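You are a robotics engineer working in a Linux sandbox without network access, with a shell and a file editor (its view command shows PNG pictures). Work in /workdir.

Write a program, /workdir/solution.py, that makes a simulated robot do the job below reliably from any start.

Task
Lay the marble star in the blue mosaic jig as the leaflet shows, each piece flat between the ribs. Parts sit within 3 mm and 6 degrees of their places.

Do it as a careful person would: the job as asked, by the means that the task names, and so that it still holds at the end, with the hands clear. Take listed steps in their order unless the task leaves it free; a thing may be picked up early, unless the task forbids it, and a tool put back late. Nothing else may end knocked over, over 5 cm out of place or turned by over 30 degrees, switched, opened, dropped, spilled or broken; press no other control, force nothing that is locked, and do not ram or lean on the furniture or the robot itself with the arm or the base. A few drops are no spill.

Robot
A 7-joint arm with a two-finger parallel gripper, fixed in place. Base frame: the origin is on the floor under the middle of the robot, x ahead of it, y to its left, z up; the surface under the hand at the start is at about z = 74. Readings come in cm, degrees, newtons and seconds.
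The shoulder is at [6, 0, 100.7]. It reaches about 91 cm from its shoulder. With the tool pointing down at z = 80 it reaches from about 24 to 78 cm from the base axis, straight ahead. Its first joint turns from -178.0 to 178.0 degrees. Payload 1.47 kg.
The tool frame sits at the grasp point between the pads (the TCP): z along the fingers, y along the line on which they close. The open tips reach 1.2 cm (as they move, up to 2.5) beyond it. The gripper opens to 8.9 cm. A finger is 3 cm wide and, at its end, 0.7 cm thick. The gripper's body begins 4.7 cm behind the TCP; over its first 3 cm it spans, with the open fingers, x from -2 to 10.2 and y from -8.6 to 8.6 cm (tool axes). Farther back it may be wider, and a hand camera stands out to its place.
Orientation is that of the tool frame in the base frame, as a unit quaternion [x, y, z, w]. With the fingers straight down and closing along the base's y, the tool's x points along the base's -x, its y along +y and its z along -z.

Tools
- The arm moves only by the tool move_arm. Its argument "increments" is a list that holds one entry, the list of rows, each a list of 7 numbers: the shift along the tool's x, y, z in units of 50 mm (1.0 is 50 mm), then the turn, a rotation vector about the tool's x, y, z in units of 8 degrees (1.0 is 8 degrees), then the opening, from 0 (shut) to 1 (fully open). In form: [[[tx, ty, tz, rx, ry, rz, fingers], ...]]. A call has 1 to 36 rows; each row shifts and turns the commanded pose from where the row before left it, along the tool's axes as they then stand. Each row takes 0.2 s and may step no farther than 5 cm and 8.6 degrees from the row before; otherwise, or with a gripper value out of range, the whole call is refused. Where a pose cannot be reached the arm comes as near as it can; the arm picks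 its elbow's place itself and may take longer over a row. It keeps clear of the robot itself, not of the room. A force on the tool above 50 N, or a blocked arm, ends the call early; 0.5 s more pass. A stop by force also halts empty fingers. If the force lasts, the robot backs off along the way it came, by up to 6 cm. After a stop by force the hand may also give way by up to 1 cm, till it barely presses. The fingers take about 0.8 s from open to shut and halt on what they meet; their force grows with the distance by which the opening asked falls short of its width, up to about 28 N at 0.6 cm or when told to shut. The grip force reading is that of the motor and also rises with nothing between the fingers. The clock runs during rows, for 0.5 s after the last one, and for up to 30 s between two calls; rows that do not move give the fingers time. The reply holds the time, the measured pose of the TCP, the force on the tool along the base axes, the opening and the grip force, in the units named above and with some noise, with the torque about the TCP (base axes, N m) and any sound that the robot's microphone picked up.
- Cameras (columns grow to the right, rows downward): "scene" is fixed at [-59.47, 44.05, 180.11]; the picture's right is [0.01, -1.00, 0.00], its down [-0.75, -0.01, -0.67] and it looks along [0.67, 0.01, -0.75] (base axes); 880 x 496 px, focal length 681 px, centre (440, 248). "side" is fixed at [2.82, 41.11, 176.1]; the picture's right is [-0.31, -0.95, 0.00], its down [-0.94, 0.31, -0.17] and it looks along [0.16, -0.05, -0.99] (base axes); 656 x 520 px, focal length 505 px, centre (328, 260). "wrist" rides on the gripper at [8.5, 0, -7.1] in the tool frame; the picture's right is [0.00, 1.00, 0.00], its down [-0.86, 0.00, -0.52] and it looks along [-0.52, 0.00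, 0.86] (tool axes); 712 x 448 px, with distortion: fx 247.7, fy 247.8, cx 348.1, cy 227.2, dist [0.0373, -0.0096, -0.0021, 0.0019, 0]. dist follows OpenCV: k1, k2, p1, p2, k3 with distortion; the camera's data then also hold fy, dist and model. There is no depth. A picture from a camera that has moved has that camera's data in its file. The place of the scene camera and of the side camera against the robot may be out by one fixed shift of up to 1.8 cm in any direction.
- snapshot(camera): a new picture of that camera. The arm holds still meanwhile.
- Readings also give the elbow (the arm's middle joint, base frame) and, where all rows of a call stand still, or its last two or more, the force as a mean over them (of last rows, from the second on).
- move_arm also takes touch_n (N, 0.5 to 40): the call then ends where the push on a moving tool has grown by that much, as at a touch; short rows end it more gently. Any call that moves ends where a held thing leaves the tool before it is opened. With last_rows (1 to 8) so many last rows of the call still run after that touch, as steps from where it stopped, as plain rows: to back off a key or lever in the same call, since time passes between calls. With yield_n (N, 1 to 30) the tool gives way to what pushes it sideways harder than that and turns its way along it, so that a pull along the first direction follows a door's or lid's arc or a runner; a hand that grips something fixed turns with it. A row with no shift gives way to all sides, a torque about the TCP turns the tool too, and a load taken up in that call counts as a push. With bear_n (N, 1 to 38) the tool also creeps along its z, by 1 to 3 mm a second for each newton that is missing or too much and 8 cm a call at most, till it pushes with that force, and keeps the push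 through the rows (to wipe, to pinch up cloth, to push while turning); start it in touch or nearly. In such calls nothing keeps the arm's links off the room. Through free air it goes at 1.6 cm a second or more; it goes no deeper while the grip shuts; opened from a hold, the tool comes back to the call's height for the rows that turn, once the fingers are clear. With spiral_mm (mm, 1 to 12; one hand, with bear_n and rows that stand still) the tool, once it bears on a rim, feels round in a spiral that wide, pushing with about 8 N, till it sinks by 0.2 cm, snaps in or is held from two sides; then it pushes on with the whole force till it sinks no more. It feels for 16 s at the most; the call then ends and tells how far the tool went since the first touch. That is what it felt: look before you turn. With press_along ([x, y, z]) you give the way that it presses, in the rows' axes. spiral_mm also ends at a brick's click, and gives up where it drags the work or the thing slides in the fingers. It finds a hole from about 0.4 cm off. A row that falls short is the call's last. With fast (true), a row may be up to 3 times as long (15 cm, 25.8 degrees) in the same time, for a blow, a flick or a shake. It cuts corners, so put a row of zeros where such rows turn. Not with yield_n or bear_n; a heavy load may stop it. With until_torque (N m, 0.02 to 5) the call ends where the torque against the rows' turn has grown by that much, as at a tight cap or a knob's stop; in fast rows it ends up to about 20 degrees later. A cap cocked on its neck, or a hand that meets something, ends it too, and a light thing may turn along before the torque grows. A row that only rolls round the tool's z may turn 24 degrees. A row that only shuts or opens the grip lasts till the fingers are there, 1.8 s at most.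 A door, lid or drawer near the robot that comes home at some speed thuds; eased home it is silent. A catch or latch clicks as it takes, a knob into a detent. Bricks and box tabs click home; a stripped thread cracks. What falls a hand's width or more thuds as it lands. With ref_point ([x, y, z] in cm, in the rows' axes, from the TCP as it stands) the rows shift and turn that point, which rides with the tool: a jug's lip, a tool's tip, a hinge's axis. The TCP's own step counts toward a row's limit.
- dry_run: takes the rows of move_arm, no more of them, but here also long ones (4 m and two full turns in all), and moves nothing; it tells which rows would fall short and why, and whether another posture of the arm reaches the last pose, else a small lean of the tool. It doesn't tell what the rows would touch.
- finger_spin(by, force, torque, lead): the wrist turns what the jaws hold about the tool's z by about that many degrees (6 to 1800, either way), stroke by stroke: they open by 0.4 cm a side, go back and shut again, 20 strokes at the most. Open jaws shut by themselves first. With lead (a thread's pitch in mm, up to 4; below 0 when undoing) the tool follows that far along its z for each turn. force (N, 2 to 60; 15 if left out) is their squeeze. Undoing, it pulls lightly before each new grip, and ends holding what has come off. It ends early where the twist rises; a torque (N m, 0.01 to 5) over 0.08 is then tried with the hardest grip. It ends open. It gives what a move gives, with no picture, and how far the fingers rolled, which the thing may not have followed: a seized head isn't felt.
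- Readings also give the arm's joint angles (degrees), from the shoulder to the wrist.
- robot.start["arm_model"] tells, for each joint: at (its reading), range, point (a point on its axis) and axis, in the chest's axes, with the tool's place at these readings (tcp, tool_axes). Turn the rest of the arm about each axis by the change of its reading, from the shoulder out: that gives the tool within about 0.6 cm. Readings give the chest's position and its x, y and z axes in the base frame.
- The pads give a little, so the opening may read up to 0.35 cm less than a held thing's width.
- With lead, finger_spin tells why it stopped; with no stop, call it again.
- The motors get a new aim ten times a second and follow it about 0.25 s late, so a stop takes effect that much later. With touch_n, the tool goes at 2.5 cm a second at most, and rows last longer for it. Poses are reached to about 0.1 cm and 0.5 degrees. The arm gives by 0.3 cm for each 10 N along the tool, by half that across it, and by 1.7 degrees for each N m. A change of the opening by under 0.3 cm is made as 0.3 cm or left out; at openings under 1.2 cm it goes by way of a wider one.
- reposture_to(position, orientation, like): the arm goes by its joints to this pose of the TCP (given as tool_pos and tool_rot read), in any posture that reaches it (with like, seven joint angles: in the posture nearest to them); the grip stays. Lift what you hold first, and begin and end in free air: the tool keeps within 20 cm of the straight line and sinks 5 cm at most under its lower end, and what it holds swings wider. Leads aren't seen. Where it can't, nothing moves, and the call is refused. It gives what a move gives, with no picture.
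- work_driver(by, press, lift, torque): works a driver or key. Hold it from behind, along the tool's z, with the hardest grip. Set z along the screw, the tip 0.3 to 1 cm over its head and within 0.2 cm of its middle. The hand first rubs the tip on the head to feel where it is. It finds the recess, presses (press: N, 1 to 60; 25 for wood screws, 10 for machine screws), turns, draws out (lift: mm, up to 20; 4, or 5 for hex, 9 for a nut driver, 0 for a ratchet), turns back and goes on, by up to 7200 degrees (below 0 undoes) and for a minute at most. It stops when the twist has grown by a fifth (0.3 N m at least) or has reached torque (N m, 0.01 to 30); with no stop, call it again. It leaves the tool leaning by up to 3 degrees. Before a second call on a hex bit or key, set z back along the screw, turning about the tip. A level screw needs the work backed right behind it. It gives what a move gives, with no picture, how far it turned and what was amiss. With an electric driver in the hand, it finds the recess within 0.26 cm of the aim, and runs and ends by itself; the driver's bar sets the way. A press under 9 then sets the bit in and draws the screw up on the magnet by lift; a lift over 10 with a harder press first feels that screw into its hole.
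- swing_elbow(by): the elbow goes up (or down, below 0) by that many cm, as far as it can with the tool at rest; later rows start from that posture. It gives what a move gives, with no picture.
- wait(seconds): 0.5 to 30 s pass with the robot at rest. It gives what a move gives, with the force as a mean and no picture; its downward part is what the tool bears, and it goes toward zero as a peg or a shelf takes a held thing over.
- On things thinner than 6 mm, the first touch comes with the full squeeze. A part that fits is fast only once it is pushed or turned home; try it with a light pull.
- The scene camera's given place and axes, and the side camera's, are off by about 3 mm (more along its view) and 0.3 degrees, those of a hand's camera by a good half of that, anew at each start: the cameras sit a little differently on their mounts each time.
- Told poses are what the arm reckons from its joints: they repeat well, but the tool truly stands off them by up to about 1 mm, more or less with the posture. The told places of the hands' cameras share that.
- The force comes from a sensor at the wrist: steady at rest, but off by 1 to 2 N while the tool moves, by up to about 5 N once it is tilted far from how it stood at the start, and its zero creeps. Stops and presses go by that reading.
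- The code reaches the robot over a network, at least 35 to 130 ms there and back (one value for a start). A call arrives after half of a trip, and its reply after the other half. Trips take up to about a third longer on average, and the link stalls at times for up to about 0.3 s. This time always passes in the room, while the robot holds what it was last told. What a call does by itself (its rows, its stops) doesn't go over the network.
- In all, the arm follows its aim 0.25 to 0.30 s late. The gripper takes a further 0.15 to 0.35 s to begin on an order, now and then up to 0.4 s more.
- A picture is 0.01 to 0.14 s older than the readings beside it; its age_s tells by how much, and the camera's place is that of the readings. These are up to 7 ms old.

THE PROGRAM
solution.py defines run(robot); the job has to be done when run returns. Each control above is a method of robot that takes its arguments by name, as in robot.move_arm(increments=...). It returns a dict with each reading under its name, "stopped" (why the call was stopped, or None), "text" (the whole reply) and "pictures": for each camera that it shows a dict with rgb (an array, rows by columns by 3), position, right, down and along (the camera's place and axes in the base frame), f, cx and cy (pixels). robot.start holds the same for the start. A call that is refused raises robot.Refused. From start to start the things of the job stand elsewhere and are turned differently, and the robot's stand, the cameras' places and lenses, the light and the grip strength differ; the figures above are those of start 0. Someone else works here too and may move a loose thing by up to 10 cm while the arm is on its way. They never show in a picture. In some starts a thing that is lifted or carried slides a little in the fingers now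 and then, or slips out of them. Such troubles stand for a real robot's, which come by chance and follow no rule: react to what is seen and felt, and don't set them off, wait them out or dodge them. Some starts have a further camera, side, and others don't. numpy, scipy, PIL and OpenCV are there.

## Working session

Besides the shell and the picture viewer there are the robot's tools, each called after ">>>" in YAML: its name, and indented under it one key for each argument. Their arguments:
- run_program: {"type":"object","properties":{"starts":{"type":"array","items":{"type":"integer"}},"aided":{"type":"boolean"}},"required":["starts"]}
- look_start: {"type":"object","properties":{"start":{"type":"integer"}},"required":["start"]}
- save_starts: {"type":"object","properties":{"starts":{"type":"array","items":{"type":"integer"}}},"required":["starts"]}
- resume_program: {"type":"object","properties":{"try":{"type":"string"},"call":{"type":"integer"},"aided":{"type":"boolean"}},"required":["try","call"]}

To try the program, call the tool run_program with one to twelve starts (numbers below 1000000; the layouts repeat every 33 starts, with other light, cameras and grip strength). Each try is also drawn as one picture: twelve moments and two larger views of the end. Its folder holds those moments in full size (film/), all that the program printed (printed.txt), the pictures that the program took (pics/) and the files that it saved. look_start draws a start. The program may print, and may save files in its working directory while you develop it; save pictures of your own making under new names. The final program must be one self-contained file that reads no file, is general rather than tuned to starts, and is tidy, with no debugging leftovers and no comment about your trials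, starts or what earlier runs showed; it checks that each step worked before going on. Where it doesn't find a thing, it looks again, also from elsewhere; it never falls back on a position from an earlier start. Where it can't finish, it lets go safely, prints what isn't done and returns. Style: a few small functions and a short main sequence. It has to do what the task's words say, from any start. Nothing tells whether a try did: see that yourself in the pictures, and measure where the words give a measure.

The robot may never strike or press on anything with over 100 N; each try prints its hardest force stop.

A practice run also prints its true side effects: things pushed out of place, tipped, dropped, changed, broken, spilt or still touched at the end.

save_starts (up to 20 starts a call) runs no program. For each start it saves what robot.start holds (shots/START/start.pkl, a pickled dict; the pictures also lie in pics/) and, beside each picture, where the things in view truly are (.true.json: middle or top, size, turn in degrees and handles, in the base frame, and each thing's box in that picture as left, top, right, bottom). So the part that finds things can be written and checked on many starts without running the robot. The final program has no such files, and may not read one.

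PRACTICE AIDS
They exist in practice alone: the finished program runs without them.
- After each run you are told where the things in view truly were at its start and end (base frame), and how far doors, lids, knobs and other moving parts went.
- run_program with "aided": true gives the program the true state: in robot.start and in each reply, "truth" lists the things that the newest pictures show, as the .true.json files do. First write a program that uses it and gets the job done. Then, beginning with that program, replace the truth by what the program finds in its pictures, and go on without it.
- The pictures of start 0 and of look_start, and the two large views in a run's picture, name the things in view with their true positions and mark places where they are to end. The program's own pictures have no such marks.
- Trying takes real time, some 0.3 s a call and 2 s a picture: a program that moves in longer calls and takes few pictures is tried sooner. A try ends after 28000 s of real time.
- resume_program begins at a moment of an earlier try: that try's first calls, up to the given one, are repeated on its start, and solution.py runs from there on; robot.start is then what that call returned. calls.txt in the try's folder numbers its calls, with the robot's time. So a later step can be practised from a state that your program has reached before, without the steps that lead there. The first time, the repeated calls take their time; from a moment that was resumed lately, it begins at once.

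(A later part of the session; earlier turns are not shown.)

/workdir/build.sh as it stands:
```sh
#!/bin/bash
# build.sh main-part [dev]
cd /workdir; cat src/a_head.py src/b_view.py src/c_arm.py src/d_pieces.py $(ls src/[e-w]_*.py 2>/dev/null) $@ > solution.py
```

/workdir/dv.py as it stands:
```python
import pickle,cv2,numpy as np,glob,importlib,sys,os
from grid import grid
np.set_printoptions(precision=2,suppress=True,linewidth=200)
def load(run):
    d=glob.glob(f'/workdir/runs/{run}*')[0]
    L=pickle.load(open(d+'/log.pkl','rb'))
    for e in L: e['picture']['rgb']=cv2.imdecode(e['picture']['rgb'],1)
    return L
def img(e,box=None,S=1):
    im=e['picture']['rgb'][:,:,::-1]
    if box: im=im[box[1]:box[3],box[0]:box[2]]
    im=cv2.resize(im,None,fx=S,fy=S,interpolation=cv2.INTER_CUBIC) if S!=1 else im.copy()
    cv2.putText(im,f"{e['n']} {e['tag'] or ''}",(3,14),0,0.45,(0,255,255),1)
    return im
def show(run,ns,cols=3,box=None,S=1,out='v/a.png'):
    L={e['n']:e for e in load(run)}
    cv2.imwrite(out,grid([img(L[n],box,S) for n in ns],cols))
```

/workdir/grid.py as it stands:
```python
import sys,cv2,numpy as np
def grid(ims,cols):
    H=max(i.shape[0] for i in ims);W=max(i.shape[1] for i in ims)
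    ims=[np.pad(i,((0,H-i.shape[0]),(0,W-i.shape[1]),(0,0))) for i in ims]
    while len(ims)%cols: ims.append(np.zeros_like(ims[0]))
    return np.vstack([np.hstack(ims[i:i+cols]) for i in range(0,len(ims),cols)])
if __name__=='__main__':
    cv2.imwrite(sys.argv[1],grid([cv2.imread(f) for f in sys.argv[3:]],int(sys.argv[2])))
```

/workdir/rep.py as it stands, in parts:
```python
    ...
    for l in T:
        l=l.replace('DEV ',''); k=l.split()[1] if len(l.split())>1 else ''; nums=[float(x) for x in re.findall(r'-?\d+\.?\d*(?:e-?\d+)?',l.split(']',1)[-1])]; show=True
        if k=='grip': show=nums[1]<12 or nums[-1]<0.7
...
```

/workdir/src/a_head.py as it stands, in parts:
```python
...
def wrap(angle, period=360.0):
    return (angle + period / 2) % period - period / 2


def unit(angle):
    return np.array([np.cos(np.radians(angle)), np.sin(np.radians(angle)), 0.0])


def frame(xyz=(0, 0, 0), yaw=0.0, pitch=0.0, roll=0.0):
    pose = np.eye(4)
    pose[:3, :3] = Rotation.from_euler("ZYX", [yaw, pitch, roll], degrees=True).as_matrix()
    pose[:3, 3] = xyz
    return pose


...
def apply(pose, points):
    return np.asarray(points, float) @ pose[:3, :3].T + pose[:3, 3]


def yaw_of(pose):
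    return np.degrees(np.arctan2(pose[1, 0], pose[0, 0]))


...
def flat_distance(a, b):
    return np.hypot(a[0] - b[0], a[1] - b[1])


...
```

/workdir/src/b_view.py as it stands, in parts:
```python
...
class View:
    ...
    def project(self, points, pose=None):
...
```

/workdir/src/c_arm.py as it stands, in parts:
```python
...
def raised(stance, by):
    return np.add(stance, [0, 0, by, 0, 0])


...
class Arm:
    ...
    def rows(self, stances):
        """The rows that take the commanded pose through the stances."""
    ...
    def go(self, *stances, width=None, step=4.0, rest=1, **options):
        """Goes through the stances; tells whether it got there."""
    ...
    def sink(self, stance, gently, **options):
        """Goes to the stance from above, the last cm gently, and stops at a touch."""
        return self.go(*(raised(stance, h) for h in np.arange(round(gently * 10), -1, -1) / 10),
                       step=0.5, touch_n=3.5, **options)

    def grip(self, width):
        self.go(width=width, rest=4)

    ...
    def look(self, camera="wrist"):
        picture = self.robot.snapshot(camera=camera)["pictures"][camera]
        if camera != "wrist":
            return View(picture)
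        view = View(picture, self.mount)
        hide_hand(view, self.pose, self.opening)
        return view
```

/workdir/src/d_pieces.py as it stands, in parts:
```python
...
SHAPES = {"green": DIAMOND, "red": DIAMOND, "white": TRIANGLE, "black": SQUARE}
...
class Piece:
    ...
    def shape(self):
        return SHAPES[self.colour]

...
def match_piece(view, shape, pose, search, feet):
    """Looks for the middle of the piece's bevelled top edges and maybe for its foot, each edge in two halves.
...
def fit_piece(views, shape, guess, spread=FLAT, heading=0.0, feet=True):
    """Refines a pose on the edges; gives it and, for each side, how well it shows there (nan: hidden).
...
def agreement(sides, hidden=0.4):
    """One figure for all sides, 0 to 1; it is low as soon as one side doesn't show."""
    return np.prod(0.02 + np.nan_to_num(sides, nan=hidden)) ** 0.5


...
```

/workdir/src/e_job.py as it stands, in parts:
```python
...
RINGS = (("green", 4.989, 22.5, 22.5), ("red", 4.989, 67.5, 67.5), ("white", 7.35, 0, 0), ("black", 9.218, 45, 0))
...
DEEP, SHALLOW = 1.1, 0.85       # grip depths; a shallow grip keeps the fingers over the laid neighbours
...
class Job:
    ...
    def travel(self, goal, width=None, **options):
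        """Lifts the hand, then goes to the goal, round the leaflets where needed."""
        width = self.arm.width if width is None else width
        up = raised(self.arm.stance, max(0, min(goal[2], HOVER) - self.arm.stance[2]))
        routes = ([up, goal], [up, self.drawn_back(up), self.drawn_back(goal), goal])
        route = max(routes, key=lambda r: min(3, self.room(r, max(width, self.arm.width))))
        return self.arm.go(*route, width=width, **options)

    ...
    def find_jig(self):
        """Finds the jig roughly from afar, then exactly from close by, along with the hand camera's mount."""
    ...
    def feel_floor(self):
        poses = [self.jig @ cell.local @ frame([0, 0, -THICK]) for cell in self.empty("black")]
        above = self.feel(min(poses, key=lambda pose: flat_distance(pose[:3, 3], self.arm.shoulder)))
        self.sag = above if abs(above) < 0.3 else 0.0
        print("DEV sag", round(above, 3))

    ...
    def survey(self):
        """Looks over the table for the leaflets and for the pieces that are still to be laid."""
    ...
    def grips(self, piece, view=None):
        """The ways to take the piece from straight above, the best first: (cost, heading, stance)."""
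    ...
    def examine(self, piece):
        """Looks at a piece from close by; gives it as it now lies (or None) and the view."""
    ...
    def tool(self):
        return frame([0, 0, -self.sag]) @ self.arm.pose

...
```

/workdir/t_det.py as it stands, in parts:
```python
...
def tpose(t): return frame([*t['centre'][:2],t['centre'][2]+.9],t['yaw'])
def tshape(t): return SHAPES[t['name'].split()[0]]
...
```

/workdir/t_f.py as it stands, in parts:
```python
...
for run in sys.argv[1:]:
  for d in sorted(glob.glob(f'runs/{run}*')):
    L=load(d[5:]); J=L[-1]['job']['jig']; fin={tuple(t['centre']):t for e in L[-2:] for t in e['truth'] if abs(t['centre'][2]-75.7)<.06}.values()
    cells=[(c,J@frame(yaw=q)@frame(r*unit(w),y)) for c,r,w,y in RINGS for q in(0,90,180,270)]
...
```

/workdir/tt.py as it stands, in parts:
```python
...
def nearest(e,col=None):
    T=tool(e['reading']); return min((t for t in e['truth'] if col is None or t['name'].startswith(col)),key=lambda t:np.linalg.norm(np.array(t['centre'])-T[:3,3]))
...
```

```bash
cd /workdir && N=26 python rep.py 009; tail -3 runs/009_start2/out.txt
```

```text
== 009_start1
  [19] survey [(g52,10:0.44 b61,20:0.41 r69,27:0.38 n>.65: 16
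  [92] grip 2.6 0.1 [0.2, -0.3, 0.1] depth 0.82
  [92] take failed
  [98] examine red [24.18 38.04 75.8 ] (([24.69, 32.73, 75.8 ]), 50.1, 0, 0.99)
  [115] rake [47.48 67.45 77.42 0. 20. ] [-8.41 -4.55 0. 0. 0. ] 0.9729981860008663 0.9729981860008663
  [121] examine red [38.79 61.05 75.8 ] (([41.01, 60.71, 75.8 ]), 166.0, 0, 0.95)
  [124] grip 3.41 25.8 [0.0, -0.1, 5.9] depth 0.5
  [143] sight [0.03 0.08 0.18] tilt 0.1 [0.67 nan 0.9 0.82] jig [ 0.01 -0.02 0. ] 0.02 0.33
  [168] inspect green 0.22 4.0 1.0 0.64
  [191] check [ 0.4 -0.04 1.62] 0.02 [0.97 nan 0.93]
  [202] rake [31.19 78.4 77.48 0. 30. ] [-0.49 -9.99 0. 0. 0. ] 3.9400689160626885 3.9400689160626885
  [208] examine white [29.64 65.23 75.8 ] (([29.07, 66.56, 75.8 ]), 69.6, 0, 0.97)
  [230] sight [-0.02 -0.03 0.23] tilt 0.3 [0.97 nan 0.99] jig [-0.01 0.03 -0. ] 0.02 0.24
  [240] inspect green 0.56 0.8 1.0 0.48
  [242] inspect green 0.5 2.3 1.0 0.12
  [244] inspect red 0.41 -0.3 1.0 0.44
  [272] sight [-0.04 -0. -0.02] tilt 0.6 [ nan 0.99 nan 0.91] jig [-0.18 0.06 -0. ] 0.48 0.05
  [295] examine black [10.48 58.93 75.8 ] (([10.52, 58.79, 75.8 ]), 22.3, 0, 0.65)
  [312] inspect green 0.54 -0.3 1.0 0.13
  [314] inspect green 0.54 1.2 1.0 0.14
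  [316] inspect red 0.54 -1.7 1.0 0.44
  [318] inspect white 0.24 -0.0 1.0 0.68
  [318] inspect black 0.33 -0.4 1.0 0.58
  [322] The star is laid.
  [322] real s 474 cpu 24
  M 118 rake 220.5 [40.53, 63.88, 77.77] w2.0 g0.3 F[1.4, 1.6, 0.5]  stopped in row 19: the force on the tool changed by as much as was asked; the commanded pose now lies on 
== 009_start2
  [19] survey [(g52,10:0.44 n>.65: 16
  [90] grip 2.65 0.1 [-0.1, 0.2, 0.0] depth 0.83
  [90] take failed
  [96] examine red [22.9 50.79 75.8 ] (([15.89, 50.9 , 75.8 ]), 75.5, 0, 0.75)
  [143] rake [37.79 71.53 77.4 0. 20. ] [-2.52 -5.68 0. 0. 0. ] 3.241383362699414 3.241383362699414
  [151] examine red [32.92 60.56 75.8 ] (([34.82, 62.77, 75.8 ]), 13.7, 0, 0.79)
  [178] stray [47.26 46.98 80.88]
  [182] examine white [47.26 46.98 76.4 ] (([50.56, 39.67, 75.8 ]), 21.7, 0, 0.91)
  [188] grip 3.32 27.3 [-0.5, 0.0, 2.5] depth 0.51
  [191] stray [44.6 51.1 81.14]
  [196] examine white [44.6 51.1 76.4] (([47.39, 46.23, 77.07]), 22.7, 27, 0.64)
  [200] examine white [47.39 46.23 77.07] (([47.52, 45.92, 76.87]), 20.6, 31, 0.81)
  [204] grip 3.53 0.0 [0.1, -0.4, -0.4] depth 0.14
  [205] stray [47.64 46.28 83.37]
  [209] examine white [47.64 46.28 76.4 ] (([47.59, 46.05, 77.02]), 20.1, 9, 0.77)
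  [213] grip 2.35 3.3 [1.7, 0.2, 4.8] depth 0.22
  [213] take failed
  [219] examine white [47.59 46.05 77.02] (([47.03, 46.16, 76.79]), 6.4, 9, 0.96)
  [219] rake [50.73 49.72 77.4 0. 20. ] [-1.04 -4.89 0. 0. 0. ] 10.026415814824299 10.026415814824299
  [227] examine white [47.08 46.06 76.79] (([47.02, 46.15, 76.77]), 6.2, 9, 0.99)
  [227] rake [50.73 49.72 77.4 0. 20. ] [-1.04 -4.89 0. 0. 0. ] 10.023802406763929 10.023802406763929
  [235] examine white [47.02 46.11 76.77] (([47.03, 46.15, 76.77]), 6.5, 11, 0.9)
  [235] rake [50.7 49.69 77.4 0. 20. ] [-1.04 -4.89 0. 0. 0. ] 10.056652963950535 10.056652963950535
  [243] examine white [47.04 46.18 76.77] (([47.05, 46.19, 76.8 ]), 5.9, 9, 0.91)
  [243] rake [50.75 49.76 77.4 0. 20. ] [-1.04 -4.89 0. 0. 0. ] 9.98071498239714 9.98071498239714
  [251] examine white [47.02 46.14 76.8 ] (([47.02, 46.14, 76.79]), 6.1, 10, 0.95)
  [251] rake [50.72 49.71 77.4 0. 20. ] [-1.04 -4.89 0. 0. 0. ] 10.037598675844345 10.037598675844345
  ...
  M 178 bring/carry/travel 319.9 [47.26, 46.98, 80.88] w2.52 g0.0 F[0.3, 0.1, -0.7]  stopped in row 6: the held thing left the tool; the commanded pose is now the measured on
  M 186 take/sink 337.3 [50.62, 39.7, 77.59] w4.77 g0.2 F[-0.3, -0.1, 0.8]  stopped in row 12: the force on the tool changed by as much as was asked; the commanded pose now l
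  M 191 bring/carry/travel 344.0 [44.6, 51.1, 81.14] w2.25 g0.1 F[-1.4, -0.4, 0.1]  stopped in row 7: the held thing left the tool; the commanded pose is now the measured one
  M 202 take/sink 369.2 [47.7, 46.21, 78.79] w5.35 g0.5 F[-0.1, 0.0, 0.0]  stopped in row 9: the force on the tool changed by as much as was asked; the commanded pose now lie
  M 204 take/grip 373.4 [47.63, 46.21, 79.12] w3.53 g0.0 F[0.1, -0.4, -0.4]  stopped in row 4: the held thing left the tool; the commanded pose is now the measured one 
  M 211 take/sink 388.4 [47.67, 46.14, 78.76] w5.35 g0.5 F[0.0, -0.4, 2.2]  stopped in row 9: the force on the tool changed by as much as was asked; the commanded pose now li
  M 222 rake 412.5 [50.77, 49.62, 77.48] w1.95 g0.1 F[1.2, 1.4, -1.2]  stopped in row 3: the force on the tool changed by as much as was asked; the commanded pose now lies on
  M 230 rake 429.5 [50.72, 49.68, 77.47] w2.04 g0.1 F[0.5, 1.2, -0.3]  stopped in row 3: the force on the tool changed by as much as was asked; the commanded pose now lies on
== 009_start3
  [22] survey [(b54,28:0.61 g35,-35:0.49 b44,-34:0.37 n>.65: 15
  [30] grip 3.41 23.9 [0.4, 0.1, 2.9] depth 0.5
  [74] examine green [ 62.26 -17.46 75.8 ] (([ 62.25, -17.32, 75.8 ]), 66.7, 0, 0.64)
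  [130] sight [ 0.01 -0.06 -0.02] tilt 0.1 [ nan 0.9 0.48 0.99] jig [ 0.01 -0.02 0. ] -0.03 0.15
  [138] examine red [ 32.13 -15.59 75.8 ] (([ 32.13, -15.58, 75.8 ]), 1.1, 0, 0.64)
  [155] inspect green 0.25 0.6 1.0 0.71
  [155] inspect red 0.23 1.3 1.0 0.77
  [204] examine white [75.57 23.8 75.8 ] (([75.49, 23.76, 75.8 ]), -126.8, 0, 0.65)
  [204] rake [78.5 24.44 77.47 0. 20. ] [-6.35 -2.14 0. 0. 0. ] 8.767327798945526 7.42760002108825
  [210] examine white [69.14 21.61 75.8 ] (([70.05, 21.4 , 75.8 ]), -116.1, 0, 0.69)
  [227] inspect green 0.24 -1.0 1.0 0.43
  [227] inspect green 0.73 -7.3 0.98 0.33
  [229] inspect red 0.61 -1.0 0.97 0.44
  [231] inspect white 0.3 0.1 1.0 0.14
  [247] sight [0.12 0. 0.11] tilt 0.2 [1. nan 0.74 nan] jig [-0.12 -0.06 0. ] -0.56 0.07
  [279] lower [-0.03 -0.02 -0.01] stopped in row 8: 
  [292] sight [-0.02 0. 0.24] tilt 0.0 [ nan 0.87 nan 0.84] jig [ 0.03 0.04 -0. ] 0.04 0.07
  [298] feel black 0.44
  [312] inspect green 0.46 1.1 1.0 0.14
  [314] inspect green 0.34 -0.0 1.0 0.33
  [316] inspect red 0.25 1.7 1.0 0.48
  [318] inspect white 0.24 0.3 1.0 0.62
  [318] inspect white 0.32 1.0 1.0 0.45
  [320] inspect black 0.31 -0.7 1.0 0.55
  [324] The star is laid.
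  [324] real s 479 cpu 25
  M 28 take/sink 58.2 [62.95, -3.97, 77.66] w4.85 g0.5 F[-0.2, 0.0, 0.7]  stopped in row 9: the force on the tool changed by as much as was asked; the commanded pose now lies
  M 279 bring/lower/sink 499.5 [57.09, 5.91, 78.93] w4.99 g23.2 F[0.1, -0.8, -1.0]  stopped in row 8: the force on the tool changed by as much as was asked; the commanded pos
== 009_start4
  [19] survey [(g46,11:0.54 b52,18:0.38 n>.65: 16
  [77] sight [0. 0.03 0.24] tilt 0.2 [ nan 0.89 1. 0.99] jig [-0. 0.02 -0. ] -0.03 0.26
  [93] grip 3.39 27.3 [-0.1, 1.5, 3.0] depth 0.47
  [97] sight [ 0.04 -0.01 0.04] tilt 0.1 [0.88 0.97 0.99 0.43] jig [-0. 0.01 0. ] -0.03 0.28
  [148] feel red 0.24
  [162] inspect green 0.37 -3.0 1.0 0.67
  [164] inspect red 0.29 0.8 1.0 0.84
  [196] feel white 0.33
  [212] rake [24.28 75.27 77.48 0. 20. ] [-1.81 -7.45 0. 0. 0. ] 9.761563217550549 9.761563217550549
  [218] examine white [21.68 64.97 75.8 ] (([22.04, 66.28, 75.8 ]), -95.4, 0, 0.85)
  [250] inspect green 0.48 0.6 1.0 0.69
  [252] inspect green 0.74 1.1 0.98 0.14
  [254] inspect red 0.32 0.0 1.0 0.14
  [264] stray [41.97 43.6 80.73]
  [268] examine black [41.97 43.6 76.4 ] (([43.32, 36.66, 75.8 ]), 49.5, 0, 0.88)
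  [292] sight [-0.1 0. -0.09] tilt 0.1 [0.83 nan 0.71 nan] jig [ 0.02 0.01 -0. ] 0.09 0.11
  [315] examine black [ 1.49 51.37 75.8 ] (([ 1.66, 51.06, 75.8 ]), 48.1, 0, 0.64)
  [332] inspect green 0.49 -0.2 1.0 0.14
  [334] inspect red 0.42 -0.8 1.0 0.14
  [338] The star is laid.
  [338] real s 513 cpu 24
  M 91 take/sink 166.9 [19.44, 41.37, 77.62] w4.76 g0.0 F[0.1, -0.2, 1.4]  stopped in row 12: the force on the tool changed by as much as was asked; the commanded pose now li
  M 264 bring/carry/travel 506.1 [41.97, 43.6, 80.73] w4.03 g0.1 F[-0.2, 0.0, 0.6]  stopped in row 9: the held thing left the tool; the commanded pose is now the measured one
== 009_start5
  [19] survey [(r33,26:0.62 b3,49:0.61 g46,11:0.49 b52,18:0.39 n>.65: 14
  [119] feel red 0.26
  [163] inspect green 0.68 3.9 1.0 0.43
  [165] inspect green 0.44 3.5 1.0 0.65
  [167] inspect red 0.26 1.5 1.0 0.79
  [169] inspect red 0.23 -0.6 1.0 0.81
  [203] rake [23.82 78.34 77.47 0. 25. ] [-2.14 -9.42 0. 0. 0. ] 7.562230145356502 7.562230145356502
  [211] examine white [20.14 64.63 75.8 ] (([20.95, 67.04, 75.8 ]), 3.9, 0, 0.72)
  [245] inspect green 0.47 1.3 1.0 0.36
  [247] inspect green 0.49 1.5 1.0 0.63
  [249] inspect red 0.29 -1.4 1.0 0.27
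  [251] inspect red 0.41 -0.7 1.0 0.5
  [253] inspect red 0.53 -3.2 1.0 0.53
  [255] inspect white 0.3 0.8 1.0 0.54
  [257] inspect white 0.23 0.4 1.0 0.14
  [321] inspect green 0.45 0.8 1.0 0.47
  [323] inspect green 0.22 -3.9 1.0 0.27
  [323] inspect green 0.58 3.6 1.0 0.39
  [325] inspect red 0.41 3.5 1.0 0.11
  [327] inspect red 0.54 -2.0 1.0 0.45
  [329] inspect red 0.22 -1.7 1.0 0.64
  [329] inspect white 0.28 0.8 1.0 0.54
  [331] inspect white 0.21 0.6 1.0 0.14
  [333] The star is laid.
  [333] real s 504 cpu 27
== 009_start23
  [19] survey [(b58,-24:0.36 n>.65: 16
  [61] sight [-0.01 -0.03 0.05] tilt 0.2 [0.99 0.06 0.88 nan] jig [-0. 0.02 0. ] 0.01 0.37
  [66] stray [43.54 3.44 79.71]
  [85] rake [ 82.97 -21.59 77.5 0. 25. ] [-9.63 2.7 0. 0. 0. ] 2.6835374606878135 2.6835374606878135
  [92] examine green [ 70.28 -18.03 75.8 ] (([ 71.26, -17.94, 75.8 ]), 87.8, 0, 0.9)
  [125] feel red 0.29
  [169] examine red [79.8 36.4 75.8] (([79.98, 36.32, 75.8 ]), 163.1, 0, 0.6)
  [169] rake [84.13 38.36 77.15 0. 60. ] [-8.98 -4.41 0. 0. 0. ] 1.2510941122047328 1.2510941122047328
  [177] examine red [71. 31.91 75.8 ] (([73.41, 34.07, 75.8 ]), 138.5, 0, 0.81)
  [179] rake [76.46 35.54 77.46 0. 20. ] [-8.23 -4.15 0. 0. 0. ] 4.249910655022218 4.249910655022218
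  [185] examine red [65.19 29.85 75.8 ] (([66.16, 30.47, 75.8 ]), 124.4, 0, 0.78)
  [202] inspect green 0.48 -2.5 1.0 0.71
  [204] inspect red 0.24 0.3 1.0 0.85
  [221] examine white [64.11 35.57 75.8 ] (([62.48, 35.74, 75.8 ]), -24.7, 0, 0.82)
  [268] inspect green 0.18 -8.7 0.98 0.36
  [268] inspect green 0.56 1.5 0.98 0.57
  [270] inspect red 0.41 -1.1 1.0 0.51
  [272] inspect red 0.21 0.6 1.0 0.74
  [272] inspect red 0.4 4.9 1.0 0.32
  [277] examine black [67.11 25.8 75.8 ] (([66.52, 25.04, 75.8 ]), 62.7, 0, 0.92)
  [299] sight [-0.11 -0. 0.09] tilt 0.1 [ nan 1. nan 0.79] jig [0.02 0.01 0. ] -0.07 0.18
  [340] inspect green 0.63 3.1 1.0 0.4
  [342] inspect red 0.49 -2.0 1.0 0.43
  [344] inspect red 0.56 -4.7 0.98 0.76
  [346] inspect red 0.37 4.4 1.0 0.3
  [350] The star is laid.
  [350] real s 545 cpu 27
  ...
  M 64 bring/put_back/sink 120.6 [43.61, 3.49, 77.18] w3.39 g27.9 F[0.4, 0.2, 0.6]  stopped in row 24: the force on the tool changed by as much as was asked; the commanded po
[426] Stopped: a white triangle could not be laid
[428] Not laid: 4 white triangle(s), 4 black square(s)
[428] real s 670 cpu 94
```

```bash
cd /workdir && sed -i "s/for e in L\[-2:\] for t/for e in L[-2:] for t/" t_f.py && V=1 python t_f.py 009 | grep -v " g \[\| b \[" | cut -c1-90; python - <<'EOF'
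import re,glob,numpy as np
R=[]
for f in glob.glob('runs/00[89]*/out.txt'):
    for l in open(f):
        if 'sight' in l: R.append([float(x) for x in re.findall(r'-?\d+\.?\d*',l.split('jig')[1])])
R=np.array(R); g=R[R[:,-1]>.25]; print(len(g),g.mean(0).round(3),g.std(0).round(3),abs(g).max(0))
EOF
```

```text
runs/009_start1 [0.1  0.05 0.  ]
107 r [-0.04 -0.09 -0.06  0.13 -0.04  0.03 -0.   37.7  -0.42  1.  ]
128 r [-0.09  0.07 -0.08  0.03 -0.01  0.05  0.01 70.13 -0.42  1.  ]
143 r [ 0.15 -0.18  0.03 -0.   -0.02  0.03  0.18 41.67 -0.42  1.  ]
158 r [-0.07  0.1  -0.16  0.07 -0.04 -0.03 -0.   69.11  0.58  1.  ]
177 w [ 0.08  0.    0.08  0.03  0.03 -0.01 -0.03 54.36  0.08  2.  ]
194 w [ 0.07 -0.01 -0.02  0.08  0.38  0.06  0.07 69.21  0.08  2.  ]
215 w [ 0.01 -0.1  -0.01 -0.05  0.07 -0.02 -0.01 70.43  0.08  2.  ]
230 w [ 0.21 -0.12 -0.04  0.07  0.08 -0.02  0.23 35.55  0.08  2.  ]
runs/009_start2 nan
runs/009_start23 [-0.11 -0.03  0.  ]
119 r [-0.08  0.09  0.05 -0.03 -0.17 -0.06 -0.12 55.21  0.44  1.  ]
144 r [-0.13 -0.07  0.    0.18 -0.13 -0.06 -0.02 42.13 -0.56  1.  ]
161 r [-0.02  0.05  0.02  0.07 -0.02  0.02  0.02 38.08 -0.56  1.  ]
192 r [-0.11  0.06 -0.11  0.01 -0.05  0.01 -0.03 67.44  0.44  1.  ]
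213 w [-0.04 -0.   -0.13  0.02 -0.03  0.02  0.04 54.67 -0.06  2.  ]
228 w [ 0.05  0.07 -0.04  0.07 -0.01  0.04  0.03 66.85 -0.06  2.  ]
243 w [ 0.07  0.03  0.09 -0.09  0.07  0.02  0.02 56.65 -0.06  2.  ]
258 w [-0.11  0.04 -0.07  0.03 -0.03 -0.06 -0.09 33.56 -0.06  2.  ]
runs/009_start3 [-0.1   0.01  0.  ]
100 r [-0.02 -0.01 -0.13  0.02 -0.15 -0.06 -0.02 48.07 -0.65  1.  ]
115 r [-0.06 -0.05 -0.    0.01 -0.16 -0.03 -0.02 59.18  0.35  1.  ]
130 r [-0.01 -0.06 -0.09 -0.08 -0.1   0.01 -0.02 26.19 -0.65  1.  ]
145 r [ 0.01  0.07  0.04  0.08 -0.03 -0.03 -0.04 30.42 -0.65  1.  ]
164 w [-0.05 -0.02 -0.1  -0.07 -0.05  0.   -0.01 48.88  0.85  2.  ]
179 w [ 0.03 -0.01  0.    0.03  0.08  0.02  0.03 46.44 -0.15  2.  ]
195 w [ 0.05 -0.02 -0.03 -0.07 -0.04 -0.01 -0.02 33.08  0.85  2.  ]
217 w [ 0.02  0.02  0.06 -0.03  0.14  0.02  0.   67.5  -0.15  2.  ]
runs/009_start4 [-0.04 -0.06  0.  ]
97 r [ 0.02 -0.    0.05 -0.08 -0.11  0.04  0.04 43.53  0.59  1.  ]
112 r [-0.07  0.01 -0.04 -0.08 -0.02  0.    0.02 56.34 -0.41  1.  ]
127 r [-0.13 -0.08 -0.09 -0.05  0.07  0.02  0.04 66.33  0.59  1.  ]
142 r [ 0.03  0.02  0.13  0.03 -0.18 -0.03 -0.04 37.2  -0.41  1.  ]
175 w [ 0.01  0.    0.    0.04 -0.05  0.02  0.02 54.36  1.09  2.  ]
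190 w [-0.27 -0.03 -0.03 -0.06 -0.02  0.02  0.03 57.87  0.09  2.  ]
225 w [ 0.2  -0.05  0.05 -0.04  0.01  0.03  0.09 68.18  0.09  2.  ]
240 w [ 0.09 -0.01  0.12 -0.01  0.01  0.03  0.09 36.81  0.09  2.  ]
runs/009_start5 [-0.05 -0.04  0.  ]
96 r [-0.12  0.05 -0.06  0.    0.01 -0.01 -0.07 56.67  0.57  1.  ]
113 r [ 0.04  0.02 -0.16  0.    0.09  0.04 -0.01 37.74  0.57  1.  ]
138 r [-0.09  0.02  0.1   0.03 -0.06  0.02 -0.05 37.99 -0.43  1.  ]
153 r [-0.19 -0.03  0.05 -0.03 -0.05  0.01 -0.02 69.15 -0.43  1.  ]
178 w [ 0.07  0.01  0.02  0.11  0.02  0.02  0.04 51.5   1.07  2.  ]
193 w [-0.09 -0.02 -0.03  0.04  0.    0.   -0.   60.37  0.07  2.  ]
220 w [-0.06  0.07 -0.03 -0.03  0.07  0.03  0.02 68.75  1.07  2.  ]
235 w [ 0.11 -0.14  0.09 -0.04 -0.04  0.04  0.09 32.52  0.07  2.  ]
cols: release x y, final x y, check-along, sight x, sight z, r, yaw
g [-0.02  0.01 -0.01  0.   -0.02 -0.    0.02 50.26 -0.04] [ 0.08  0.05  0.07  0.03  0.06  
r [-0.05 -0.   -0.03  0.02 -0.06 -0.   -0.01 49.51 -0.09] [ 0.08  0.07  0.08  0.07  0.07  
w [ 0.02 -0.01 -0.    0.    0.03  0.01  0.03 53.38  0.26] [ 0.11  0.05  0.06  0.05  0.09  
b [ 0.04  0.01 -0.03 -0.   -0.05 -0.01  0.03 53.55  0.11] [0.1  0.09 0.05 0.05 0.03 0.05 0
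[[ 1.    0.    0.38 -0.1   0.15  0.17  0.35 -0.05]
 [ 0.38 -0.02  1.   -0.09 -0.02  0.01  0.05 -0.12]]
max [0.33 0.18 0.16 0.18]
65 [-0.003  0.004  0.    -0.013  0.36 ] [0.022 0.023 0.    0.045 0.066] [0.05 0.08 0.   0.15 0.5 ]
numpy/_core/fromnumeric.py:3860: RuntimeWarning: Mean of empty slice.
  return _methods._mean(a, axis=axis, dtype=dtype,
numpy/_core/_methods.py:144: RuntimeWarning: invalid value encountered in scalar divide
  ret = ret.dtype.type(ret / rcount)
```

```bash
cd /workdir && cat > src/x_exp3.py <<'EOF'

def run(robot):
    job = Job(robot); job.find_jig(); job.survey(); job.feel_floor(); arm = job.arm
    piece = min((p for p in job.loose if p.colour == "red" and p.score > .6), key=lambda p: flat_distance(p.place, (33.4, 24.9)))
    piece, view = job.examine(piece); _, heading, st = job.grips(piece, view)[0]
    w = piece.shape.width; st = raised(st, DEEP - SHALLOW)
    job.travel(raised(st, 3.5), w + 1.4); arm.sink(st, 0.4)
    def rel(*ws):
        for x in ws: arm.go(width=w + x, rest=3)
    variants = dict(A=(0.92, -0.8, (0.6,)), B=(0.92, -0.8, (0.15,)), C=(0.92, -0.8, (-0.25, 0.1)), D=(0.92, -0.8, (3,)), E=(0.55, -0.8, (0.6,)))
    last = None
    for k in range(50):
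        name = "ABCDE"[k % 5]; h, g, ws = variants[name]
        arm.grip(w + g); arm.go(raised(st, h), rest=2); rel(*ws); o = arm.opening; T = arm.pose
        arm.go(raised(st, 1.2), width=w + 1.6, rest=2); arm.go(st, rest=1)
        v = job.look(); piece.pose, sides = fit_piece([v], piece.shape, piece.pose)
        loc = (np.linalg.inv(T) @ piece.pose)[:3, 3]
        print("DEV drop", name, np.r_[loc[0] - (last if last is not None else loc[0]), loc[1], wrap(yaw_of(piece.pose) + heading - yaw_of(T)), o, agreement(sides, .9)]); last = loc[0]
EOF
./build.sh src/x_exp3.py src/z_dev.py
```

```text
(no output)
```

>>> run_program:
  starts: [4]
  aided: true

```text
start 4: the program ran to its end; ended at 452 s after 335 calls; force stops 0; side effects: none; picture: runs/010_start4/film.png
truly, at the start (base frame, cm): green marble diamond middle [12.3, 49.6, 74.9], turned 54.0 degrees; red marble diamond middle [20.0, 54.4, 74.9], turned 141.0 degrees; green marble diamond middle [40.7, 34.1, 74.9], turned 36.0 degrees; red marble diamond middle [30.6, 61.2, 74.9], turned 58.0 degrees; green marble diamond middle [53.5, 47.7, 74.9], turned -50.0 degrees; red marble diamond middle [33.4, 24.9, 74.9], turned 60.0 degrees; green marble diamond middle [24.0, 27.4, 74.9], turned 59.0 degrees; red marble diamond middle [19.4, 41.2, 74.9], turned 145.0 degrees; white marble triangle middle [9.7, 57.6, 74.9], turned -26.0 degrees; white marble triangle middle [39.1, 16.0, 74.9], turned -153.0 degrees; white marble triangle middle [23.5, 72.2, 74.9], turned -94.0 degrees; white marble triangle middle [51.8, 29.2, 74.9], turned -53.0 degrees; black marble square middle [1.6, 50.9, 74.9], turned -42.0 degrees; black marble square middle [44.6, 23.5, 74.9], turned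 -129.0 degrees; black marble square middle [15.1, 65.2, 74.9], turned 14.0 degrees; black marble square middle [59.1, 38.0, 74.9], turned 13.0 degrees
truly, at the end (base frame, cm): green marble diamond middle [12.3, 49.6, 74.9], turned 54.0 degrees; red marble diamond middle [20.0, 54.4, 74.9], turned 141.0 degrees; green marble diamond middle [40.7, 34.1, 74.9], turned 36.0 degrees; red marble diamond middle [30.6, 61.2, 74.9], turned 58.0 degrees; green marble diamond middle [53.5, 47.7, 74.9], turned -50.0 degrees; red marble diamond middle [33.1, 24.8, 74.9], turned 60.0 degrees; green marble diamond middle [24.0, 27.4, 74.9], turned 59.0 degrees; red marble diamond middle [19.4, 41.2, 74.9], turned 145.0 degrees; white marble triangle middle [9.7, 57.6, 74.9], turned -26.0 degrees; white marble triangle middle [39.1, 16.0, 74.9], turned -153.0 degrees; white marble triangle middle [23.5, 72.2, 74.9], turned -94.0 degrees; white marble triangle middle [51.8, 29.2, 74.9], turned -53.0 degrees; black marble square middle [1.6, 50.9, 74.9], turned -42.0 degrees; black marble square middle [44.6, 23.5, 74.9], turned -129.0 degrees; black marble square middle [15.1, 65.2, 74.9], turned 14.0 degrees; black marble square middle [59.1, 38.0, 74.9], turned 13.0 degrees
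```

```bash
cd /workdir && cat > t_d.py <<'EOF'
import re,sys,glob,numpy as np
np.set_printoptions(precision=2,suppress=True,linewidth=200)
R={}
for l in open(glob.glob(f'runs/{sys.argv[1]}*/out.txt')[0]):
    if 'drop' in l: R.setdefault(l.split()[3],[]).append([float(x) for x in l[l.rindex('[')+1:l.rindex(']')].split()])
for k,v in R.items():
    v=np.array(v); print(k,'x',v[:,0],'\n  y',v[:,1],'\n  yaw',v[:,2].round(1),'open',v[:,3].mean().round(2),'std',v[:,:3].std(0))
EOF
python t_d.py 010
```

```text
A x [ 0.    0.04  0.06  0.01 -0.02  0.09  0.01  0.02 -0.35 -0.28] 
  y [-0.18 -0.07 -0.15 -0.05  0.02  0.04  0.03 -0.04  0.04 -0.3 ] 
  yaw [-3.3  1.6 -0.1  3.   2.4  3.3  2.4  1.  -3.5  0.4] open 4.03 std [0.14 0.11 2.31]
B x [-0.01 -0.01  0.21 -0.08 -0.03  0.11 -0.12 -0.09  0.3  -0.2 ] 
  y [-0.02 -0.23  0.05 -0.15 -0.07  0.03 -0.23 -0.1  -0.14  0.06] 
  yaw [3.4 3.4 4.2 4.3 1.4 3.4 2.1 0.2 0.5 0.5] open 3.56 std [0.15 0.1  1.52]
C x [ 0.2  -0.02 -0.12 -0.23 -0.07  0.08 -0.1  -0.14 -0.02 -0.11] 
  y [ 0.18 -0.02 -0.05 -0.03 -0.11 -0.06 -0.18 -0.24 -0.25 -0.08] 
  yaw [-0.5  2.2  3.1  2.4  5.8  1.9  1.3  1.  -0.3  2.2] open 3.54 std [0.12 0.12 1.71]
D x [-0.11  0.    0.07  0.03 -0.04  0.04 -0.02  0.41  0.24 -0.06] 
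  y [ 0.11 -0.07  0.06  0.09 -0.14 -0.06 -0.09 -0.24 -0.33  0.09] 
  yaw [-1.5  0.9  2.9  8.3  2.5  7.1  2.3  1.5 -3.9  1.3] open 6.44 std [0.15 0.14 3.39]
E x [-0.07 -0.07 -0.03  0.08  0.17 -0.06  0.03 -0.3   0.37  0.03] 
  y [-0.14 -0.19  0.   -0.16 -0.09  0.15 -0.11  0.1  -0.28 -0.05] 
  yaw [ 1.5 -1.9  0.9  2.8  1.6 -0.1  0.3 -0.7 -3.   0.8] open 4.03 std [0.17 0.12 1.63]
```

```bash
cd /workdir && ./build.sh src/z_dev.py && cat > t_g.py <<'EOF'
from tt import *
import re
for run in sys.argv[1:]:
  for d in sorted(glob.glob(f'runs/{run}*')):
    L=load(d[5:]); out={int(l[1:l.index(']')]):[float(x) for x in re.findall(r'-?\d+\.?\d*(?:e-?\d+)?',l.split(']',1)[-1])] for l in open(d+'/out.txt') if 'sight' in l or 'check' in l}
    for a,b in zip(L,L[1:]):
        if 'check' in a['tag'] and 'sight' in b['tag']:
            la,lb=[(np.linalg.inv(tool(e['reading']))@tpose(nearest(e)))[:3,3] for e in (a,b)]; s=np.array(out[b['n']][:3]); c=out[a['n']]
            if abs(s[2])>.11 or abs(lb-la).max()>.17: print(d[5:],b['n'],nearest(b)['name'][0],'true',la,'change',lb-la,'| along',c[3],'check',c[0],'sight',s)
EOF
python t_g.py 007 008 009
```

```text
008_start0 219 w true [-0.01 -0.03  1.58] change [-0.01  0.08 -0.03] | along -0.0 check -0.03 sight [-0.    0.03  0.12]
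008_start23 113 g true [-0.04  0.06  1.28] change [ 0.02 -0.03 -0.03] | along -0.03 check -0.09 sight [ 0.04 -0.03  0.12]
008_start31 90 r true [-0.19 -0.01  1.63] change [0.02 0.05 0.29] | along -0.08 check -0.01 sight [ 0.   -0.05  0.24]
008_start31 277 w true [-0.15 -0.04  1.66] change [ 0.06  0.06 -0.05] | along -0.04 check -0.04 sight [-0.   -0.03 -0.2 ]
009_start1 143 r true [ 0.18 -0.03  1.55] change [-0.08  0.02 -0.01] | along 0.01 check -0.01 sight [0.03 0.08 0.18]
009_start1 230 w true [ 0.24 -0.06  1.62] change [-0.05  0.08  0.  ] | along -0.0 check 0.08 sight [-0.02 -0.03  0.23]Traceback (most recent call last):
  File "/workdir/t_g.py", line 8, in <module>
    la,lb=[(np.linalg.inv(tool(e['reading']))@tpose(nearest(e)))[:3,3] for e in (a,b)]; s=np.array(out[b['n']][:3]); c=out[a['n']]
                                                                                                   ~~~^^^^^^^^
KeyError: 31
```

```bash
cd /workdir && sed -i "s/    L=load(d\[5:\]); out=/    if '007' in d: continue\n    L=load(d[5:]+'\/'); out=/" t_g.py && sed -i "s#d=glob.glob(f'/workdir/runs/{run}\*')\[0\]#d=(glob.glob(f'/workdir/runs/{run}') or glob.glob(f'/workdir/runs/{run}*'))[0]#" dv.py && python t_g.py 009; python - <<'EOF'
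from tt import *
E={e['n']:e for e in load('009_start1')}; ims=[]
for n in (140,143,227,230):
    e=E[n]; v=view(e); t=nearest(e); P=tpose(t); sh=tshape(t); S=5; o=np.array([290,105]); im=img(e,(*o,o[0]+120,o[1]+140),S)
    m=match_piece(v,sh,P,3,True)
    for r in m:
        u=(r[3:5]-o+.5)*S; cv2.circle(im,(int(u[0]),int(u[1])),2,(0,255,255),-1)
    ims.append(im)
cv2.imwrite('v/a.png',grid(ims,2))
EOF
```

```text
009_start1 143 r true [ 0.18 -0.03  1.55] change [-0.08  0.02 -0.01] | along 0.01 check -0.01 sight [0.03 0.08 0.18]
009_start1 230 w true [ 0.24 -0.06  1.62] change [-0.05  0.08  0.  ] | along -0.0 check 0.08 sight [-0.02 -0.03  0.23]
009_start23 119 r true [-0.21  0.02  1.54] change [-0.04  0.11 -0.02] | along 0.03 check -0.14 sight [-0.06 -0.06 -0.12]
009_start3 292 b true [ 0.02 -0.05  1.42] change [0.07 0.1  0.01] | along -0.01 check -0.05 sight [-0.02  0.    0.24]
009_start4 77 g true [0.08 0.04 1.34] change [ 0.07 -0.05  0.23] | along 0.01 check -0.03 sight [0.   0.03 0.24]
009_start4 190 w true [-0.18 -0.05  1.66] change [-0.05  0.07  0.35] | along 0.01 check -0.01 sight [ 0.02 -0.    0.03]
```

View /workdir/v/a.png

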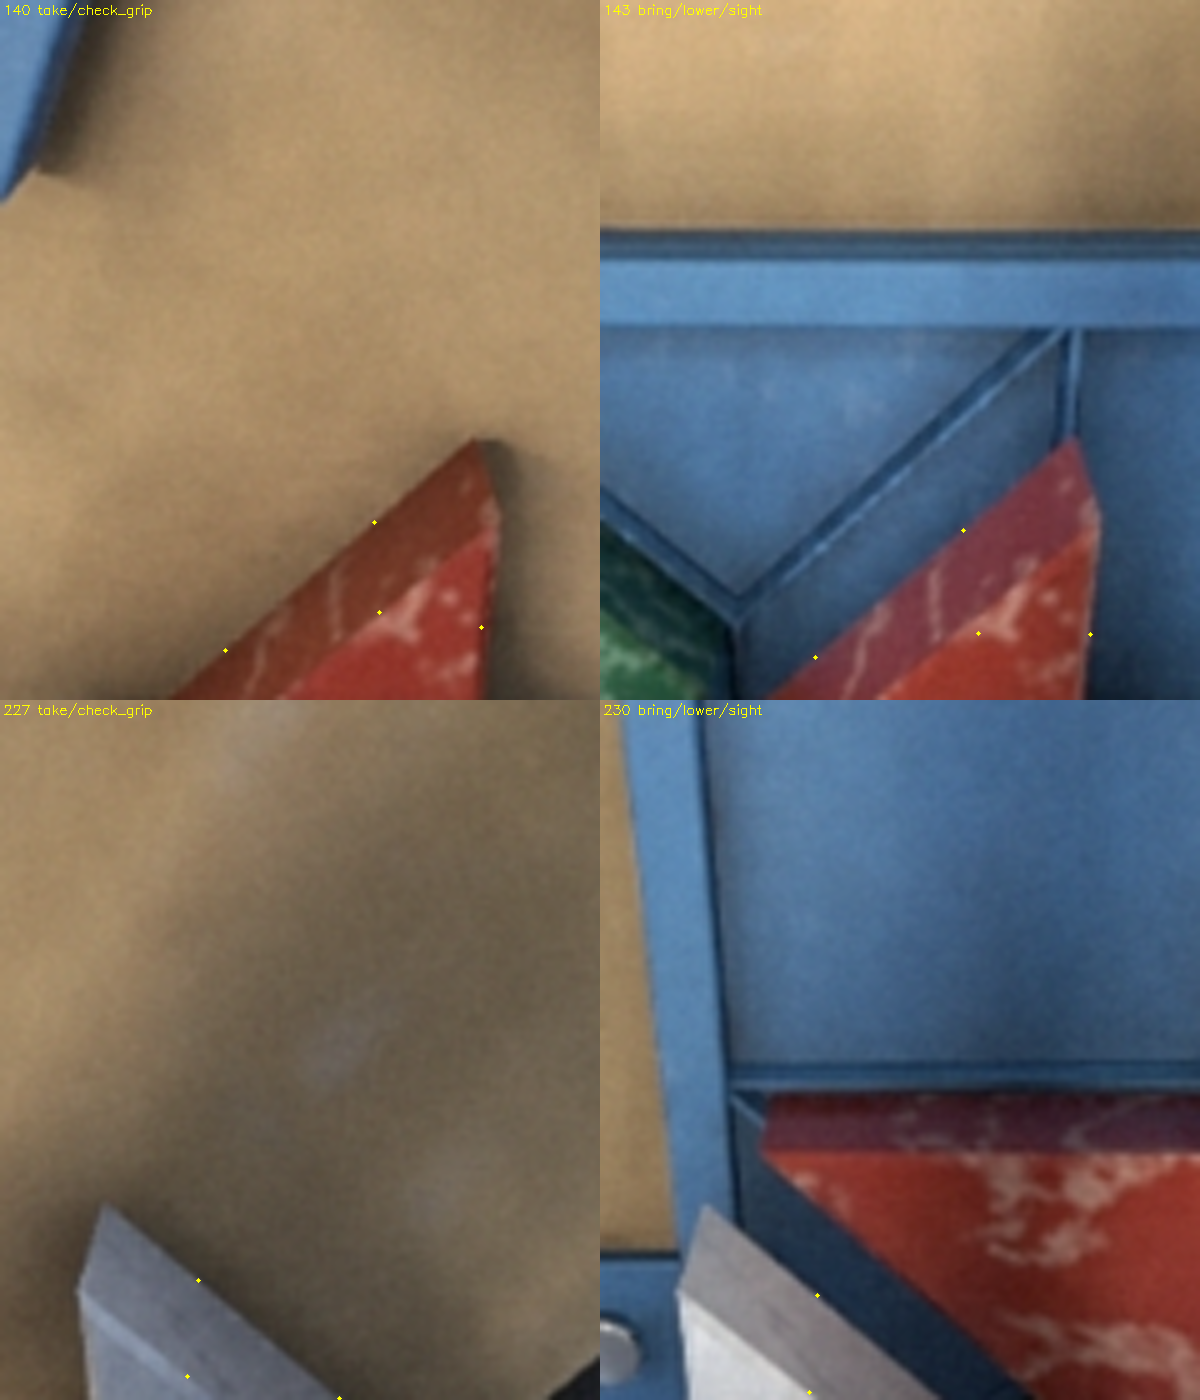

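```bash
cd /workdir && cat > t_i.py <<'EOF'
# collects check/sight pairs with the true in-hand pose as the cell sees it
from tt import *
import re
S=[]
for run in sys.argv[1:]:
  for d in sorted(glob.glob(f'runs/{run}*')):
    L=load(d[5:]+'/'); J=L[-1]['job']['jig']; fin=list({tuple(t['centre']):t for e in L[-3:] for t in e['truth'] if abs(t['centre'][2]-75.7)<.06}.values())
    cells=[J@frame(yaw=q)@frame(r*unit(w),y) for c,r,w,y in RINGS for q in(0,90,180,270)]
    off=[np.array(t['centre'])-min(cells,key=lambda C:flat_distance(C[:,3],t['centre']))[:3,3] for t in fin]
    if len(off)<8: continue
    m=np.mean(off,0)*[1,1,0]; out={int(l[1:l.index(']')]):[float(x) for x in re.findall(r'-?\d+\.?\d*(?:e-?\d+)?',l.split(']',1)[-1])] for l in open(d+'/out.txt') if 'sight' in l or 'check' in l}
    for x,a,b in zip(L,L[1:],L[2:]):
        if 'check' in a['tag'] and 'sight' in b['tag']:
            t=nearest(b); T=tool(b['reading']); sh=tshape(t); h=min(sh.grips,key=lambda g:abs(wrap(t['yaw']+g-yaw_of(T))))
            la=(np.linalg.inv(tool(a['reading']))@tpose(nearest(a)))[:3,3]; P=tpose(t); P[:3,3]-=m; lb=(np.linalg.inv(T)@P)[:3,3]
            S.append(dict(run=d[5:],x=x,a=a,b=b,col=t['name'].split()[0],h=h,la=la,lb=lb,along=out[a['n']][3],check=out[a['n']][0],z=out[a['n']][2]))
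pickle.dump(S,open('v/pairs.pkl','wb')); print(len(S))
EOF
python t_i.py 008 009; cat > t_j.py <<'EOF'
from tt import *
S=[s for s in pickle.load(open('v/pairs.pkl','rb')) if abs(s['lb'][2]-s['la'][2])<.15]; R={}; rows=[]
for i,s in enumerate(S):
    sh=SHAPES[s['col']]; row={}
    for k in 'ab':
        e=s[k]; v=view(e); T=tool(e['reading']); G=lambda x:T@frame([x,0,s['z']],roll=180)@frame(yaw=-s['h']); P=G(s['lb'][0])
        for r in match_piece(v,sh,P,3,True):
            res=(r[3:5]-v.project(apply(P,r[:3])))@r[5:7]; g=(v.project(apply(G(s['lb'][0]+.1),r[:3]))-v.project(apply(P,r[:3])))@r[5:7]*10
            if abs(g)>4:
                n=(np.linalg.inv(T)@P)[:3,:3]@sh.normals[int(r[9])//2]; kind='far' if n[0]<0 else 'foot' if r[2]<-1 else 'top'
                row.setdefault(k+kind,[]).append(res/g)
    rows.append([np.mean(row.get(k+q,[np.nan])) for k in 'ab' for q in('foot','top','far')]+[s['along']-s['lb'][0],s['check']-s['lb'][0],s['lb'][2]-s['z'],'grwb'.index(s['col'][0])])
R=np.array(rows); print('check foot top far | sight foot top far | along check dz')
for k in range(4): print('grwb'[k],np.nanmean(R[R[:,-1]==k],0)[:-1],np.nanstd(R[R[:,-1]==k],0)[:-1])
ok=~np.isnan(R).any(1); print(np.corrcoef(R[ok,:-1].T))
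runs=np.array([s['run'] for s in S])
for r in np.unique(runs): print(r,np.nanmean(R[runs==r],0)[:-1],np.nanstd(R[runs==r],0)[[0,2,3,5]])
EOF
python t_j.py
```

```text
137
check foot top far | sight foot top far | along check dz
g [-0.01  0.04  0.02 -0.    0.05  0.03  0.04  0.01 -0.01] [0.1  0.07 0.11 0.07 0.08 0.09 0.09 0.08 0.05]
r [-0.01  0.05  0.02  0.01  0.05 -0.01  0.06  0.03 -0.01] [0.07 0.08 0.08 0.06 0.08 0.08 0.09 0.08 0.05]
w [ 0.01  0.1  -0.03  0.03  0.05 -0.02 -0.03 -0.01  0.  ] [0.1  0.09 0.14 0.09 0.09 0.09 0.13 0.1  0.05]
b [-0.03  0.02 -0.01 -0.03  0.01 -0.02  0.   -0.04 -0.  ] [0.07 0.06 0.08 0.05 0.07 0.07 0.09 0.08 0.05]
[[ 1.    0.51  0.59  0.49  0.09  0.27  0.48  0.68  0.16]
 [ 0.51  1.    0.16  0.3   0.21  0.04  0.22  0.35 -0.02]
 [ 0.59  0.16  1.    0.36  0.08  0.51  0.71  0.76  0.24]
 [ 0.49  0.3   0.36  1.    0.4   0.36  0.05  0.35  0.28]
 [ 0.09  0.21  0.08  0.4   1.    0.15 -0.05  0.06  0.  ]
 [ 0.27  0.04  0.51  0.36  0.15  1.    0.23  0.28  0.4 ]
 [ 0.48  0.22  0.71  0.05 -0.05  0.23  1.    0.76  0.03]
 [ 0.68  0.35  0.76  0.35  0.06  0.28  0.76  1.    0.09]
 [ 0.16 -0.02  0.24  0.28  0.    0.4   0.03  0.09  1.  ]]
008_start0 [0.02 0.09 0.02 0.01 0.07 0.02 0.03 0.01 0.  ] [0.05 0.06 0.06 0.08]
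008_start23 [-0.03 -0.    0.01  0.01  0.04  0.    0.   -0.02  0.02] [0.13 0.13 0.08 0.09]
008_start31 [0.02 0.05 0.07 0.   0.04 0.   0.07 0.03 0.01] [0.07 0.07 0.07 0.08]
009_start1 [-0.05  0.06 -0.07 -0.03  0.04 -0.06 -0.03 -0.03 -0.04] [0.08 0.08 0.08 0.07]
009_start2 [-0.05  0.06 -0.07 -0.04  0.04 -0.09  0.03  0.02 -0.09] [0.05 0.06 0.06 0.07]
009_start23 [-0.01  0.05  0.04  0.02  0.06  0.01  0.06  0.01 -0.  ] [0.08 0.09 0.06 0.09]
009_start3 [ 0.    0.04  0.01  0.02  0.03  0.02 -0.   -0.03  0.02] [0.08 0.11 0.07 0.09]
009_start4 [-0.03  0.03 -0.05 -0.01  0.01  0.03 -0.02 -0.04  0.02] [0.09 0.13 0.07 0.08]
009_start5 [ 0.01  0.08  0.01  0.02  0.04 -0.02  0.05  0.04 -0.04] [0.06 0.1  0.05 0.08]
```

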